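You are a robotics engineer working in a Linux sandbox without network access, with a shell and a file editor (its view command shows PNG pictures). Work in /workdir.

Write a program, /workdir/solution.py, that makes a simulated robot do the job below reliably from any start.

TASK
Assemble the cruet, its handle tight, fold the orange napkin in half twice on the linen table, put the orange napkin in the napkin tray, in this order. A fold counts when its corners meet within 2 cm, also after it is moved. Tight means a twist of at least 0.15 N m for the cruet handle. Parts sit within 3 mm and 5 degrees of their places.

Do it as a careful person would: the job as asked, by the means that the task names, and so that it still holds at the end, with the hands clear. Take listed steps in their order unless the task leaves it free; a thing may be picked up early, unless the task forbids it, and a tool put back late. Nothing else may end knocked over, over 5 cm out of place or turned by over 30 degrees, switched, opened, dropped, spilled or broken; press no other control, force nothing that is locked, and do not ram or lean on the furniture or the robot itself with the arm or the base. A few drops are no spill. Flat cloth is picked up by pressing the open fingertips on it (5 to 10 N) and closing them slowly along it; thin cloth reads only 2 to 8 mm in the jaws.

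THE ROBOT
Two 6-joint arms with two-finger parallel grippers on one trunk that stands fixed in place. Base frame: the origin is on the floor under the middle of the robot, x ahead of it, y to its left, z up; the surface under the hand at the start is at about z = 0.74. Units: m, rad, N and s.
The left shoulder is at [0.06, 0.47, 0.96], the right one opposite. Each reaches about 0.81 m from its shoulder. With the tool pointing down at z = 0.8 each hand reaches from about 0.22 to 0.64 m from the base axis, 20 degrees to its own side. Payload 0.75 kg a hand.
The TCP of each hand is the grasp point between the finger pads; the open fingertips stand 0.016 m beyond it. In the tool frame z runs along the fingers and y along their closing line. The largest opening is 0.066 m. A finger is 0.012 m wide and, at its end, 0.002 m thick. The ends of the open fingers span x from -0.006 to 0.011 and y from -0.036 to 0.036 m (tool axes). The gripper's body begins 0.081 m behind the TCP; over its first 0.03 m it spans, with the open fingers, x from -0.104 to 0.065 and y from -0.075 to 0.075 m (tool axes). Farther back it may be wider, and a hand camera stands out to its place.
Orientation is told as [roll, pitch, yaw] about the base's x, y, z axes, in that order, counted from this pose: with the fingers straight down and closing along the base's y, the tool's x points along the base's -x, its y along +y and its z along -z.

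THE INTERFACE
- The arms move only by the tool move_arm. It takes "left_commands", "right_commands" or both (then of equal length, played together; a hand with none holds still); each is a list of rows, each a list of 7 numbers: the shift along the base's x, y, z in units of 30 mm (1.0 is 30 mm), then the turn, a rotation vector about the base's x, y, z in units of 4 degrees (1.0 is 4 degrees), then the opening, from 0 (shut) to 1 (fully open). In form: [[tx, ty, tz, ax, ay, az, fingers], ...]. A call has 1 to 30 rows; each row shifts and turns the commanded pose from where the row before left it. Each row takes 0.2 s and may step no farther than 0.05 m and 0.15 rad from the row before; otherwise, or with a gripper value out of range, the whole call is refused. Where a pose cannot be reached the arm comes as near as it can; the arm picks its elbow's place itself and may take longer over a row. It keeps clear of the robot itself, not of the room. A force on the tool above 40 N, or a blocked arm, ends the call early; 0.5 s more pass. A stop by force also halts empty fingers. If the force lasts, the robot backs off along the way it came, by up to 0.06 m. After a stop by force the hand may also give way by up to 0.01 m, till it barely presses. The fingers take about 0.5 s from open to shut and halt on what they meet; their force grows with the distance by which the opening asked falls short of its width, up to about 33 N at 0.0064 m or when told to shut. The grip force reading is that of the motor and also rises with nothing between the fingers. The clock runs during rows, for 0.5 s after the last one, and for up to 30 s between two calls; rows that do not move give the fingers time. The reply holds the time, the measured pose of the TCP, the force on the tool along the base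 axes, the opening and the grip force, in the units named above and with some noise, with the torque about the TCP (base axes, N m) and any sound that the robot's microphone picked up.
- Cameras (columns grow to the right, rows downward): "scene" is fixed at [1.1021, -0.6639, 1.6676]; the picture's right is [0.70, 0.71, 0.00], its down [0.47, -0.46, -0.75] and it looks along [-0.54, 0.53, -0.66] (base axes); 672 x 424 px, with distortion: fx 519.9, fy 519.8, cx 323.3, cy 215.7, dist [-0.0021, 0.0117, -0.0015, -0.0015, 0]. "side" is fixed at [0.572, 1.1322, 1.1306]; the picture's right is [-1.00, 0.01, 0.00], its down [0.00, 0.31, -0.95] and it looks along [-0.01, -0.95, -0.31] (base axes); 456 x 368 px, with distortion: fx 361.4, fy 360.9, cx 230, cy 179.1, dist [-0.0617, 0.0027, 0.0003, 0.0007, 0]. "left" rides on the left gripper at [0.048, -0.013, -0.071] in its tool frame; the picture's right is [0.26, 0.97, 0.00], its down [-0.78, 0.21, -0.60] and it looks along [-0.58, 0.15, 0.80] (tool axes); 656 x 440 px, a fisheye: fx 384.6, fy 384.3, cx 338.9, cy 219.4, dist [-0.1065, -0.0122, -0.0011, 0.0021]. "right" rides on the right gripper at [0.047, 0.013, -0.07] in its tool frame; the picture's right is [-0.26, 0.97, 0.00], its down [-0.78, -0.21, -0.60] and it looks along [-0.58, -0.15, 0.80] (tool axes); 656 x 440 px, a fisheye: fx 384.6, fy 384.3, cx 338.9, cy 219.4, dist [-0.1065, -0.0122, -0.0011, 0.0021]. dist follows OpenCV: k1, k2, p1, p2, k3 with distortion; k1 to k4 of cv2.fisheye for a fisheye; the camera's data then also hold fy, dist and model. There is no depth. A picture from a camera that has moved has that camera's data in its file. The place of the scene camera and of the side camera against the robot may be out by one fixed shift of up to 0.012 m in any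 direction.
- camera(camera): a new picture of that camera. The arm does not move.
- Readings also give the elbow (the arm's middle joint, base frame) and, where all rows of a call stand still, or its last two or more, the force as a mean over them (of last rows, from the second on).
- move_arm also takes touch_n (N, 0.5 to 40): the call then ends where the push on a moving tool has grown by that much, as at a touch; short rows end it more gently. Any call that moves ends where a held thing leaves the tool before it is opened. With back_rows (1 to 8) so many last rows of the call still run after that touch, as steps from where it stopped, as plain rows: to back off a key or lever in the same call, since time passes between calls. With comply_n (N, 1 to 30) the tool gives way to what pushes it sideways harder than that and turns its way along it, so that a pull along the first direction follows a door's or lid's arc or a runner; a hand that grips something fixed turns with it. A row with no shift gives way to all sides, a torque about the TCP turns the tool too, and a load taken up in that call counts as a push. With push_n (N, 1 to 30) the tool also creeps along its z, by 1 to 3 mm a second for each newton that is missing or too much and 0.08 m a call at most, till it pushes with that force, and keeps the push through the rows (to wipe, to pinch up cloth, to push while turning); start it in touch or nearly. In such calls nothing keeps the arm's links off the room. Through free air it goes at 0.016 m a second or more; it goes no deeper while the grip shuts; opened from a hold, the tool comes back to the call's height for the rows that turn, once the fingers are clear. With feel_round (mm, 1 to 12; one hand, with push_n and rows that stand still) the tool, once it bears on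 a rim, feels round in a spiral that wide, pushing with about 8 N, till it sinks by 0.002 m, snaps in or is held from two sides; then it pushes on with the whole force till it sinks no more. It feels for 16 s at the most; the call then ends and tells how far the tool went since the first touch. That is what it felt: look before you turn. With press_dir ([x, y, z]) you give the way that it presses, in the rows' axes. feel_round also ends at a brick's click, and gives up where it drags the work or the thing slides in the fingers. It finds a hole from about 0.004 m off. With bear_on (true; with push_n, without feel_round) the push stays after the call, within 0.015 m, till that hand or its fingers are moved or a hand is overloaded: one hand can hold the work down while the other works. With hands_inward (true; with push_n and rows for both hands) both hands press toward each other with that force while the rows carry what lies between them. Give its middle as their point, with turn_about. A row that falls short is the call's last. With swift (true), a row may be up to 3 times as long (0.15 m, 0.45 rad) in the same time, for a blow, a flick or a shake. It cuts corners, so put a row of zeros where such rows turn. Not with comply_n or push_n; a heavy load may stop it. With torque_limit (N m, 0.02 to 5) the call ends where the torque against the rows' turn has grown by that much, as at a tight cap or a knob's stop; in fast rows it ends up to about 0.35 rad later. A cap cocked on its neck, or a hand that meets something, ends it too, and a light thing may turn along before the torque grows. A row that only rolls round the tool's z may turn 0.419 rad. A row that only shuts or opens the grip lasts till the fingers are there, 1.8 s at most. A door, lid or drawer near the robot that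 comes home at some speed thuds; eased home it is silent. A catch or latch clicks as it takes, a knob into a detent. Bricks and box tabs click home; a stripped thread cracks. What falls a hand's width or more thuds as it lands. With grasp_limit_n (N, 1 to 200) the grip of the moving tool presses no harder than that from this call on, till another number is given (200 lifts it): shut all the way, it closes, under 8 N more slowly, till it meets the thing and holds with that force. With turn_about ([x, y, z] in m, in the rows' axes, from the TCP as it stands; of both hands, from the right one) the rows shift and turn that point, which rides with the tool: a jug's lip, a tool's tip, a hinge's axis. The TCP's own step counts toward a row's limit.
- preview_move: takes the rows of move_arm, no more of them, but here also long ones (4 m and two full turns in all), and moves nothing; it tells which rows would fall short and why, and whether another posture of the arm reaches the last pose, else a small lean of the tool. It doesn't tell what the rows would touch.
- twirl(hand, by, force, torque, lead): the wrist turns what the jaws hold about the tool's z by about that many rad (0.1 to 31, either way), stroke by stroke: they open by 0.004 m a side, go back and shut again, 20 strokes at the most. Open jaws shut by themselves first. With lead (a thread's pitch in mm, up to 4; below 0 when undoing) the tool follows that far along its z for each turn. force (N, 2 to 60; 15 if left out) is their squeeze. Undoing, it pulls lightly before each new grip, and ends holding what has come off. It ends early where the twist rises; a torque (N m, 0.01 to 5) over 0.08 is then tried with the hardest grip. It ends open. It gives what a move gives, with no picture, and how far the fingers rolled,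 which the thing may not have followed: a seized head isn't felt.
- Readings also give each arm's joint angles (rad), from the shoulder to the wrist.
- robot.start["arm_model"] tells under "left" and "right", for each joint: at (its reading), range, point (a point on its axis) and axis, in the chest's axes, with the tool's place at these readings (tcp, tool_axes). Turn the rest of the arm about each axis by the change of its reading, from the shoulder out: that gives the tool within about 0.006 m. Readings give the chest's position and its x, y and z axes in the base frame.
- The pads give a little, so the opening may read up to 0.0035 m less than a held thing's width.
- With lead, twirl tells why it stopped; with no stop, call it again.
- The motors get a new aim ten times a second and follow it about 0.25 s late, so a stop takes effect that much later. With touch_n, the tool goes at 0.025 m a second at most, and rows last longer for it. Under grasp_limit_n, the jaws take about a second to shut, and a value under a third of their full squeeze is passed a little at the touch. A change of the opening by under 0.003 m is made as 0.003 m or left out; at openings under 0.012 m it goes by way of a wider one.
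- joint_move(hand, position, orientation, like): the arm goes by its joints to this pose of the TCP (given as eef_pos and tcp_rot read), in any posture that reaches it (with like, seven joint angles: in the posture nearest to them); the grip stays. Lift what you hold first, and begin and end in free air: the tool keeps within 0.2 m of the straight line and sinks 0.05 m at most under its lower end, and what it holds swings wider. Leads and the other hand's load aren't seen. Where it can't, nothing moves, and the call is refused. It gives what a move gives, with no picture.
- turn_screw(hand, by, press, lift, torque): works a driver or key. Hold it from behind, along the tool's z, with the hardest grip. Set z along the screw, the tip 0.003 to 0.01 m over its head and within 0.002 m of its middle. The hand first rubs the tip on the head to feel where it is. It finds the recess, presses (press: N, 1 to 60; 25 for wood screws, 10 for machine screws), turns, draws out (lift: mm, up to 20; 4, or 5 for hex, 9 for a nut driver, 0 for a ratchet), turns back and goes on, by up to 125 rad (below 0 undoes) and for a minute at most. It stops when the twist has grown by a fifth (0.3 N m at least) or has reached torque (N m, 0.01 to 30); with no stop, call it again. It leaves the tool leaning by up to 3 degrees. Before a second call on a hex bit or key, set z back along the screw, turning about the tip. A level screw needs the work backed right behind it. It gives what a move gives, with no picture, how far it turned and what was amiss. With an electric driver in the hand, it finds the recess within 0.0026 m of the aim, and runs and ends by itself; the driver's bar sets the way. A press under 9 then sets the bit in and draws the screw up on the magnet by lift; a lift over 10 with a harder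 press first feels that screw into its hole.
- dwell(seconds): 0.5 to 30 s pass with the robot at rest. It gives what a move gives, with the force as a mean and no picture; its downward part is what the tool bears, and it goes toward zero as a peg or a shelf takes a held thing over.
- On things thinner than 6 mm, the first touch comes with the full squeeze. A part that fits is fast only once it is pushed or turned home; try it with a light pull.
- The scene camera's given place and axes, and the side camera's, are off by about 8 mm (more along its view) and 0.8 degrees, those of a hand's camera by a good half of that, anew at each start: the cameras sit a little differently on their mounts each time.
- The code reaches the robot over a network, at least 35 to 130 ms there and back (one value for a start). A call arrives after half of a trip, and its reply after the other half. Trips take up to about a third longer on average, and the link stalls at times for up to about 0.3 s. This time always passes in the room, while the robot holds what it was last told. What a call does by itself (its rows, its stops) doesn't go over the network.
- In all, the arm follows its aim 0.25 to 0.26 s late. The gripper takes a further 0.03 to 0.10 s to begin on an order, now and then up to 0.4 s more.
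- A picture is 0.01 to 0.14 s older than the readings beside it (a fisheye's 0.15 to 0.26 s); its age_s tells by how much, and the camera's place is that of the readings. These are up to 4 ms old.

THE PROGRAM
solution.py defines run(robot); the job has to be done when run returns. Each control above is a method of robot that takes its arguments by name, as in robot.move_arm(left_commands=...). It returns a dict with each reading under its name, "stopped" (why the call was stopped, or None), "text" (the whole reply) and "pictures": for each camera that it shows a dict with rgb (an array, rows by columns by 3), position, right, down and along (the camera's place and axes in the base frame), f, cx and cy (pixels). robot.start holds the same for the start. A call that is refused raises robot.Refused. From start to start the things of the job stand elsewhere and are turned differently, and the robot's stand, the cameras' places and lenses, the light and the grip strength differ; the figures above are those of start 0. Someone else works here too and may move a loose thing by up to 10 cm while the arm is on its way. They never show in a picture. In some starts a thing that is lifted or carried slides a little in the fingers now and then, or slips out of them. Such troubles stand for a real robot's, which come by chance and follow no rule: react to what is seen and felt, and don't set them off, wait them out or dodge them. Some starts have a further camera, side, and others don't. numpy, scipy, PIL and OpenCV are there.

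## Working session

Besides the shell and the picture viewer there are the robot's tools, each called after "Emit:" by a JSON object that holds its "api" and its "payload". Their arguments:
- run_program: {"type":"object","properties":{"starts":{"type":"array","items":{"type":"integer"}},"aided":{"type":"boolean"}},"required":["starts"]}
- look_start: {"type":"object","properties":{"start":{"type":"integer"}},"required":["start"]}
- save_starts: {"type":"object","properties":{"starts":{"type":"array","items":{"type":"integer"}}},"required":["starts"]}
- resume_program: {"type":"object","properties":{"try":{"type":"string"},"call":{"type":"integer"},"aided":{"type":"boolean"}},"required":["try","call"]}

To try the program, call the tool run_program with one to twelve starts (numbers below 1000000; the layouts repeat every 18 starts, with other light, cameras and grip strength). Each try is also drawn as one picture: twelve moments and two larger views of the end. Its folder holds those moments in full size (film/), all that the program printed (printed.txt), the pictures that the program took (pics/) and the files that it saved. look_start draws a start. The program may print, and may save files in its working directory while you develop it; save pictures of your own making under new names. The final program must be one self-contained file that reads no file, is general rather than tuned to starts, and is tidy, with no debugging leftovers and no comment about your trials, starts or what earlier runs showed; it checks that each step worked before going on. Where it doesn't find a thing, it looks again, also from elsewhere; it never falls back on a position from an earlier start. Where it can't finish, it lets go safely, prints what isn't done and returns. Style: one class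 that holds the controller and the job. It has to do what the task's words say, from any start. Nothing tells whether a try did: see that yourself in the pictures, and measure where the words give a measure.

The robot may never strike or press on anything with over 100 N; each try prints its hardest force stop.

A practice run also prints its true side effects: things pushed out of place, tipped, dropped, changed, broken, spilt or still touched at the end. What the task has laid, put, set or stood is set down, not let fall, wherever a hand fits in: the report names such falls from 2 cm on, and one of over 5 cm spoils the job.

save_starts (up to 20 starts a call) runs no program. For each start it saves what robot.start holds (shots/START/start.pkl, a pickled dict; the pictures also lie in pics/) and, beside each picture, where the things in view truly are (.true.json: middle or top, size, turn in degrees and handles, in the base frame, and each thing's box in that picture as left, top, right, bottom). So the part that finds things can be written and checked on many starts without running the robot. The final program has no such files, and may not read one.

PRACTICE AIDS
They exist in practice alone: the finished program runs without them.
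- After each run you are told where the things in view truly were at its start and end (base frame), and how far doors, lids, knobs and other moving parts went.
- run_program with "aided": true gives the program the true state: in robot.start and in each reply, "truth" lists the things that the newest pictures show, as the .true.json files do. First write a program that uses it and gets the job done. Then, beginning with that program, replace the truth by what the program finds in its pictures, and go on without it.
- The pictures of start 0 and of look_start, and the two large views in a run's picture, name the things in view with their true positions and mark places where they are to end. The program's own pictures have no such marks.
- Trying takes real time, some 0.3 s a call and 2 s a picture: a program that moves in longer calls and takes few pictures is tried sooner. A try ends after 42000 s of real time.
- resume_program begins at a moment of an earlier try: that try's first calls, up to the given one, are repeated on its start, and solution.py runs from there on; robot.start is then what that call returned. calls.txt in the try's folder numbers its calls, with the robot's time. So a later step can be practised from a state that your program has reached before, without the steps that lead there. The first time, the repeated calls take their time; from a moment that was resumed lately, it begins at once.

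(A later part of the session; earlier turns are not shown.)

View /workdir/tmp/m.png

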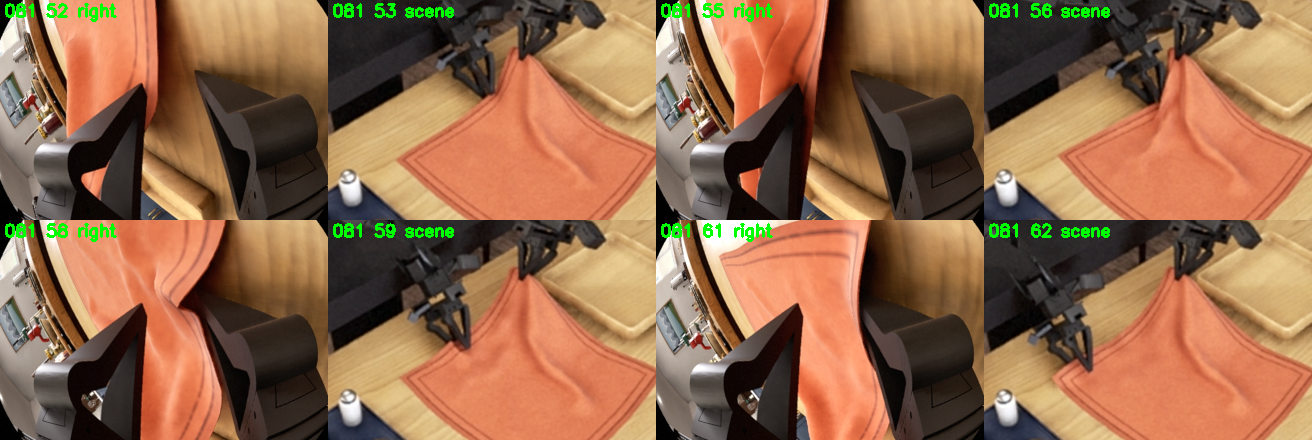

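```bash
cd /workdir && wc -l src/*.py dev/*.py
```

```text
   110 src/10_head.py
   348 src/20_geom.py
   276 src/30_control.py
   129 src/40_see.py
    50 src/45_survey.py
   199 src/50_cruet.py
    28 src/60_napkin_see.py
   154 src/70_napkin.py
   104 dev/ba.py
    39 dev/ba2.py
    36 dev/ba3.py
    15 dev/bench.py
     4 dev/ed.py
    68 dev/exp.py
    97 dev/flip.py
    34 dev/geo.py
    91 dev/hang.py
    26 dev/kin.py
    17 dev/lint.py
    77 dev/n2.py
    76 dev/n3.py
    58 dev/n4.py
    31 dev/n5.py
    13 dev/n6.py
    69 dev/nap.py
    20 dev/off.py
    45 dev/rec.py
    49 dev/tr.py
  2263 total
```

```bash
cd /workdir && cat dev/n6.py dev/n4.py solution.py && cat src/70_napkin.py
```

```text
"""flat grips"""
from n4 import *
class N6(N4):
    def pinch(j,b): Job.pinch(j,b); print(f'[{j.robot.n}] pinch',j.W())
    def spade(j,hand,spot,yaw,opening,pitch=.78,inside=False):
        "lower fingertip at spot, fingers pointing along yaw"
        left=bearing(yaw+np.pi/2); tool=turn(-pitch*left)@pointing_down(yaw+SIDE[hand]*np.pi/2*(1 if inside else -1))
        n=bearing(yaw)*np.cos(pitch)+UP*np.sin(pitch)
        pose=(spot+(opening/2+.002)*n-tool@TIPS,tool)
        if not j.reaches(hand,pose): print('   no reach',hand,i(spot),pitch)
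        return pose
    def C(j,l,*cams):
        j.pics(*cams); C,top=j.T(); print(f'[{j.robot.n}]',l,i(C),j.W(),*[h[0]+i(j.tips(h)-UP*.74) for h in HANDS]); return C+UP*.74
"""tracing on top of the napkin pipeline"""
from tr import *
import os
del Exp.tips
def variant():
    n=int(open('/workdir/tmp/variant').read()); open('/workdir/tmp/variant','w').write(str(n+1)); return n
def i(v): return str(np.round(np.array(v)*1e3).astype(int).tolist()).replace(', ',',')
class N4(Trace):
    stage=0; limit=.035; busy=('orange napkin',)
    def __init__(j,robot,state=None):
        super().__init__(robot,state)
        for h in HANDS: j.arms[h].ranges=np.array([[-3.054,3.054],[-1.815,1.2217],[.035,3.107],[-3.054,3.054],[-1.83,2.199],[-3.054,3.054]])
    def watch(j):
        j.busy=tuple(set(j.busy)|{'orange napkin'}); super().watch()
    def T(j,new=True):
        if new: j.robot.camera(camera='scene')
        t=j.robot.true('orange napkin')
        return (np.array(t['own_corners'])-UP*.74,t['top_z']-.74) if t else (np.zeros((4,3)),0)
    def W(j): return 'w'+i([j.width(h)*10 for h in HANDS])
    def state(j,l,new=True):
        C,top=j.T(new); pairs=((0,3),(1,2)) if j.stage<2 else ((0,3),(1,2),(3,2),(0,1),(0,2),(3,1)); M=turn(UP*FOLD_YAW)
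        print(f'[{j.robot.n}] ##',l,*[f'{a}-{b}'+i((C[a]-C[b])@M) for a,b in pairs[:3]],'gaps',i([norm(C[a]-C[b]) for a,b in pairs]),'top',i(top))
        return max(norm(C[a]-C[b]) for a,b in pairs)
    def find_napkin(j,*a,**k):
        n=super().find_napkin(*a,**k); C=j.T(False)[0]
        print(f'[{j.robot.n}] found',i(n.corners[:,:2]),'size',i(n.size),'yaw',round(np.degrees(n.yaw)),'fill',round(n.area/n.size.prod(),2),'err',i([norm((C-c)[:,:2]).min() for c in n.corners])); return n
    def find_tray(j):
        t=super().find_tray(); T=j.robot.true('napkin tray'); print(f'[{j.robot.n}] tray',round(t.merit,2),i(t.middle),round(np.degrees(t.yaw)),T and (i(T['centre']),T['yaw'])); return t
    def pinch(j,bites):
        C=j.T(False)[0]
        super().pinch(bites)
        print(f'[{j.robot.n}] pinch',*[h[0]+' '.join(f'{k}'+i([(c-b.edge)@b.inward,(c-b.edge)@b.along]) for k,c in enumerate(C) if norm((c-b.edge)[:2])<.04) for h,b in bites.items()],j.W())
    def take_hem(j,*a):
        j.save(f'take{j.robot.n}'); r=super().take_hem(*a); print(f'[{j.robot.n}] take_hem',bool(r),j.W()); return r
    def aim_hem(j,hem,*a):
        old=hem.corner; super().aim_hem(hem,*a); C=j.T(False)[0]; M=turn(UP*hem.yaw)
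        print(f'[{j.robot.n}] aim moved',i((hem.corner-old)@M[:,:2]),round(np.degrees(hem.yaw),1),'L',i(hem.length),*[f'{k}'+i((C[k]-hem.corner*[1,1,0])@M) for k in range(4)],j.W())
    def lay_folded(j,*a):
        j.hem=a[0]; j.save(f'lay{j.robot.n}'); r=super().lay_folded(*a); j.stage+=1; g=j.state(f'fold{j.stage}'); j.save(f'fold{j.stage}')
        if g>j.limit: j.stand_back(); j.pics('scene'); raise Unfinished('bad fold')
        return r
    def smooth(j,hem):
        j.stage+=1; j.state('released'); j.stage-=1; j.save(f'smooth{j.robot.n}'); super().smooth(hem)
    def move(j,*a,**k):
        r=super().move(*a,**k)
        if k.get('rest')==10: j.at('hang',j.hem)
        return r
    def drag_to_tray(j,*a):
        r=super().drag_to_tray(*a); j.state('tray'); T=j.robot.true('napkin tray'); t=j.robot.true('orange napkin')
        if T and t: print('   in tray',i(np.array(t['centre'])-T['centre']),'tray',i(T['centre']),T['yaw'])
        return r
    def at(j,l,hem,new=True):
        C=j.T(new)[0]; M=turn(UP*hem.yaw)
        print(f'[{j.robot.n}]',l,*[f'{k}'+i((C[k]-hem.corner*[1,1,0])@M) for k in (0,3,1,2)],'1-2'+i((C[1]-C[2])@M),j.W()); return C
    def hang(j,hem,point=LAYING[0],yaw=FOLD_YAW):
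        lifting = [j.hem_poses(hem, hem.depth + 0.02, height) for height in (0.15, point[1])]
        hem.yaw, hem.corner = yaw, at_height(hem.middle, CLOTH_Z) - hem.length / 2 * bearing(yaw + np.pi / 2)
        j.move(*lifting, j.hem_poses(hem, *point), step=0.02, rest=10)
import sys; sys.path[:0]=['/workdir/dev']
from n6 import *
def run(robot):
    j=N6(robot,'080*/ahead'); C=j.C('start')
    yaw=heading(C[0]-C[1])-np.pi/2; way,left=bearing(yaw),bearing(yaw+np.pi/2)
    b=Record(edge=C[0],inward=-left,along=way,inset=.03,depth=.045,lean=0.)
    j.hover({'left':b}); j.pinch({'left':b}); tool=j.pose('left')[1]
    j.move({'left':j.tips_at('left',C[0]+.03*way-.07*left+.09*UP,turn(-.5*way)@tool,way)},step=.015)
    j.arms['right'].opening=.03; at=lambda a,s,z:{'right':j.spade('right',at_height(C[0]+a*way-s*left,.74+z),yaw,.03)}
    j.move(at(-.02,.2,.08),at(-.02,.12,.02),at(-.02,.12,.004)); j.C('before','right'); j.save('before')
    j.move(at(.02,.12,.004),step=.01); j.C('under','right')
    j.move(at(.02,.22,.004),step=.01); j.C('half','right')
    j.move(at(.02,.3,.004),step=.01); j.C('end','right')
    # ---- Folding the napkin ----

    def bite_pose(self, hand, bite, height, opening=PINCH):
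        """The pose with one finger over the cloth and the other, a little lower, out toward its edge."""
        spot = bite.edge + bite.inset * bite.along + (bite.depth - opening / 2) * bite.inward + height * UP
        tilt = np.interp(opening, [0, PINCH], [0.07, 0.02]) * np.cross(bite.inward, UP)
        return self.tips_at(hand, spot, turn(tilt) @ pointing_down(heading(bite.along), bite.lean))

    def press(self, hand, pose):
        """Go down from a pose until the fingertips press with about 7 N; returns the place that they are kept from."""
        self.settle(hand, pose, TIPS, 0.0015)
        level, depth = self.tips(hand)[2], 0.012
        for _ in range(4):
            self.lower(hand, depth, step=0.004)
            level -= depth
            depth = 0.0045 - (self.tips(hand)[2] - level)
            if depth < 0.0008:
                break
        return at_height(self.tips(hand), level)

    def hover(self, bites):
        for hand in bites:
            self.arms[hand].opening = PINCH
        poses = {hand: self.bite_pose(hand, bite, 0.0) for hand, bite in bites.items()}
        self.move(*[{hand: (place + rise * UP - 0.04 * tool[:, 2], tool) for hand, (place, tool) in poses.items()}
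                    for rise in (0.09, 0.015)], step=0.035)

    def pinch(self, bites):
        """Press the fingertips down and close them with the inner one at rest, so that the outer scoops the edge up."""
        self.move({hand: self.bite_pose(hand, bite, 0.014) for hand, bite in bites.items()}, step=0.015)
        paths, openings = {}, np.linspace(PINCH, 0, 9)
        for hand, bite in bites.items():
            place, tool = self.bite_pose(hand, bite, 0.009)
            give = 0.003 * (bite.inward - bearing(heading(place - self.arms[hand].true.points[0])))
            shift = self.press(hand, (place, tool)) - place - tool @ TIPS + give
            paths[hand] = [(place + shift, tool)
                           for place, tool in (self.bite_pose(hand, bite, 0.009, opening) for opening in openings)]
        self.follow(paths, rest=5, openings=openings)

    def holds_cloth(self, hands):
        return all(0.0012 < self.width(hand) < 0.012 for hand in hands)

    def let_go(self, hands):
        """Open the fingers and draw them up out of the cloth."""
        self.set_opening(hands, 0.06)
        self.move({hand: (self.pose(hand)[0] + 0.07 * UP, self.pose(hand)[1]) for hand in hands}, step=0.02)

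    def draw_ahead(self, napkin, distance):
        """Slide the open napkin away from the robot under the fingertips."""
        tool, paths = pointing_down(0.0), {}
        spots = {hand: napkin.corners.mean(0) + [0.02, 0.12 * SIDE[hand], 0] for hand in HANDS}
        self.set_opening(HANDS, 0.015, rows=1)
        self.move(*[{hand: self.tips_at(hand, spots[hand] + rise * UP, tool) for hand in HANDS} for rise in (0.1, 0.02)])
        for hand in HANDS:
            start = self.press(hand, self.tips_at(hand, spots[hand] + 0.009 * UP, tool))
            paths[hand] = [self.tips_at(hand, start + [x, 0, 0], tool) for x in np.arange(0, distance + 0.008, 0.008)]
        self.follow(paths)
        self.move({hand: self.tips_at(hand, self.tips(hand) + 0.08 * UP, tool) for hand in HANDS})

    def hem_poses(self, hem, ahead, height):
        """Poses that hold a hem with the fingertips ahead of the line from hem.corner to the left."""
        way, left = bearing(hem.yaw), bearing(hem.yaw + np.pi / 2)
        return {hand: self.tips_at(hand, at_height(hem.corner + ahead * way + aside * left, TABLE_Z + height),
                                   pointing_down(heading(-SIDE[hand] * left), hem.lean), left)
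                for hand, aside in zip(HANDS, (hem.length - hem.inset + 0.003, hem.inset - 0.003))}

    def take_hem(self, napkin, fold):
        """Take up the napkin's near hem by both corners, with all its layers; returns the hem, or None."""
        way, left = bearing(napkin.yaw), bearing(napkin.yaw + np.pi / 2)
        bites = {hand: Record(edge=corner, inward=way, along=-SIDE[hand] * left, **vars(fold))
                 for hand, corner in zip(HANDS, napkin.corners)}
        self.hover(bites)
        for hand, bite in bites.items():
            bite.edge = cloth_corner(self.look(hand), bite.edge, [way, bite.along], 0.04)
            if bite.edge is None:
                return None
        self.pinch(bites)
        span = bites["left"].edge - bites["right"].edge
        hem = Record(corner=bites["right"].edge, yaw=heading(span) - np.pi / 2, length=norm(span), **vars(fold))
        self.move(self.hem_poses(hem, hem.depth, 0.05), step=0.012)
        if self.holds_cloth(HANDS) and all(self.is_bare(hand, bite) for hand, bite in bites.items()):
            return hem
        self.move(self.hem_poses(hem, hem.depth, RELEASE), step=0.012)
        self.let_go(HANDS)
        return None

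    def is_bare(self, hand, bite):
        """Whether no layer has stayed on the table under a lifted corner."""
        patch = level_grid(bite.edge + 0.016 * bite.along + (bite.depth - 0.012) * bite.inward, 0.007, 0.001)
        return cloth_votes(self.look(hand), patch).mean() < 0.3

    def aim_hem(self, hem, radius):
        """Let the hem's line be that of the opposite hem, as the hands see it lying on the table."""
        way, left = bearing(hem.yaw), bearing(hem.yaw + np.pi / 2)
        views, seen = [self.look(hand) for hand in HANDS], {}
        for hand, expected in zip(HANDS, (hem.corner + hem.length * left, hem.corner)):
            corners = [cloth_corner(view, expected, [way, -SIDE[hand] * left], radius) for view in views]
            if any(corner is not None for corner in corners):
                seen[hand] = np.mean([corner for corner in corners if corner is not None], 0)
        if len(seen) == 2:
            hem.yaw = heading(seen["left"] - seen["right"]) - np.pi / 2
        if seen:
            hem.corner = seen["right"] if "right" in seen else seen["left"] - hem.length * left

    def lay_folded(self, hem):
        """Hang the cloth from its hem, lay its lower half down and bring the upper half back over it."""
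        lifting = [self.hem_poses(hem, hem.depth + 0.02, height) for height in (0.15, LAYING[0][1])]
        hem.yaw, hem.corner = FOLD_YAW, at_height(hem.middle, CLOTH_Z) - hem.length / 2 * bearing(FOLD_YAW + np.pi / 2)
        self.move(*lifting, self.hem_poses(hem, *LAYING[0]), step=0.02, rest=10)
        self.move(*[self.hem_poses(hem, *point) for point in LAYING[1:]], step=0.012)
        self.aim_hem(hem, 0.06)
        self.move(self.hem_poses(hem, hem.spring + 0.035, 0.09), self.hem_poses(hem, hem.spring + 0.015, 0.06), step=0.015)
        self.aim_hem(hem, 0.04)
        self.move(self.hem_poses(hem, hem.spring, RELEASE), step=0.012)
        self.let_go(HANDS)
        self.smooth(hem)

    def smooth(self, hem):
        """Skim the fingertips over the cloth toward its hem, so that the pinched corners lie out flat."""
        self.set_opening(HANDS, 0.0)
        self.move(self.hem_poses(hem, 0.11, 0.04), self.hem_poses(hem, 0.1, hem.skim), self.hem_poses(hem, -0.02, hem.skim),
                  self.hem_poses(hem, -0.02, 0.08), step=0.01)

    def fold_napkin(self):
        napkin = self.find_napkin()
        if napkin.corners[:, 0].min() < 0.245:
            self.draw_ahead(napkin, 0.27 - napkin.corners[:, 0].min())
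        for fold in FOLDS:
            for _ in range(4):
                hem = self.take_hem(self.find_napkin(fold.facing), fold)
                if hem:
                    self.lay_folded(hem)
                    break
            else:
                raise Unfinished("the napkin's corners could not be taken up")

    # ---- Putting the napkin away ----

    def drag_to_tray(self, napkin, tray):
        """Scoop up the middle of the last fold and draw the napkin by it over the tray's rim."""
        bite = Record(edge=napkin.corners[2:].mean(0), inward=-bearing(napkin.yaw), along=bearing(napkin.yaw - np.pi / 2),
                      depth=0.047, inset=0.0, lean=0.0)
        self.hover({"left": bite})
        self.pinch({"left": bite})
        self.move({"left": self.bite_pose("left", bite, 0.02, 0.0)}, step=0.012)
        if self.holds_cloth(["left"]):
            tool = pointing_down(tray.yaw - np.pi / 2)
            self.move(*[{"left": self.tips_at("left", at_height(tray.middle + ahead * bearing(tray.yaw), TABLE_Z + height), tool)}
                        for ahead, height in DRAGGING], step=0.012)
        self.let_go(["left"])

    def put_napkin_away(self):
        tray = self.find_tray()
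        self.drag_to_tray(self.find_napkin(FOLD_YAW), tray)
```

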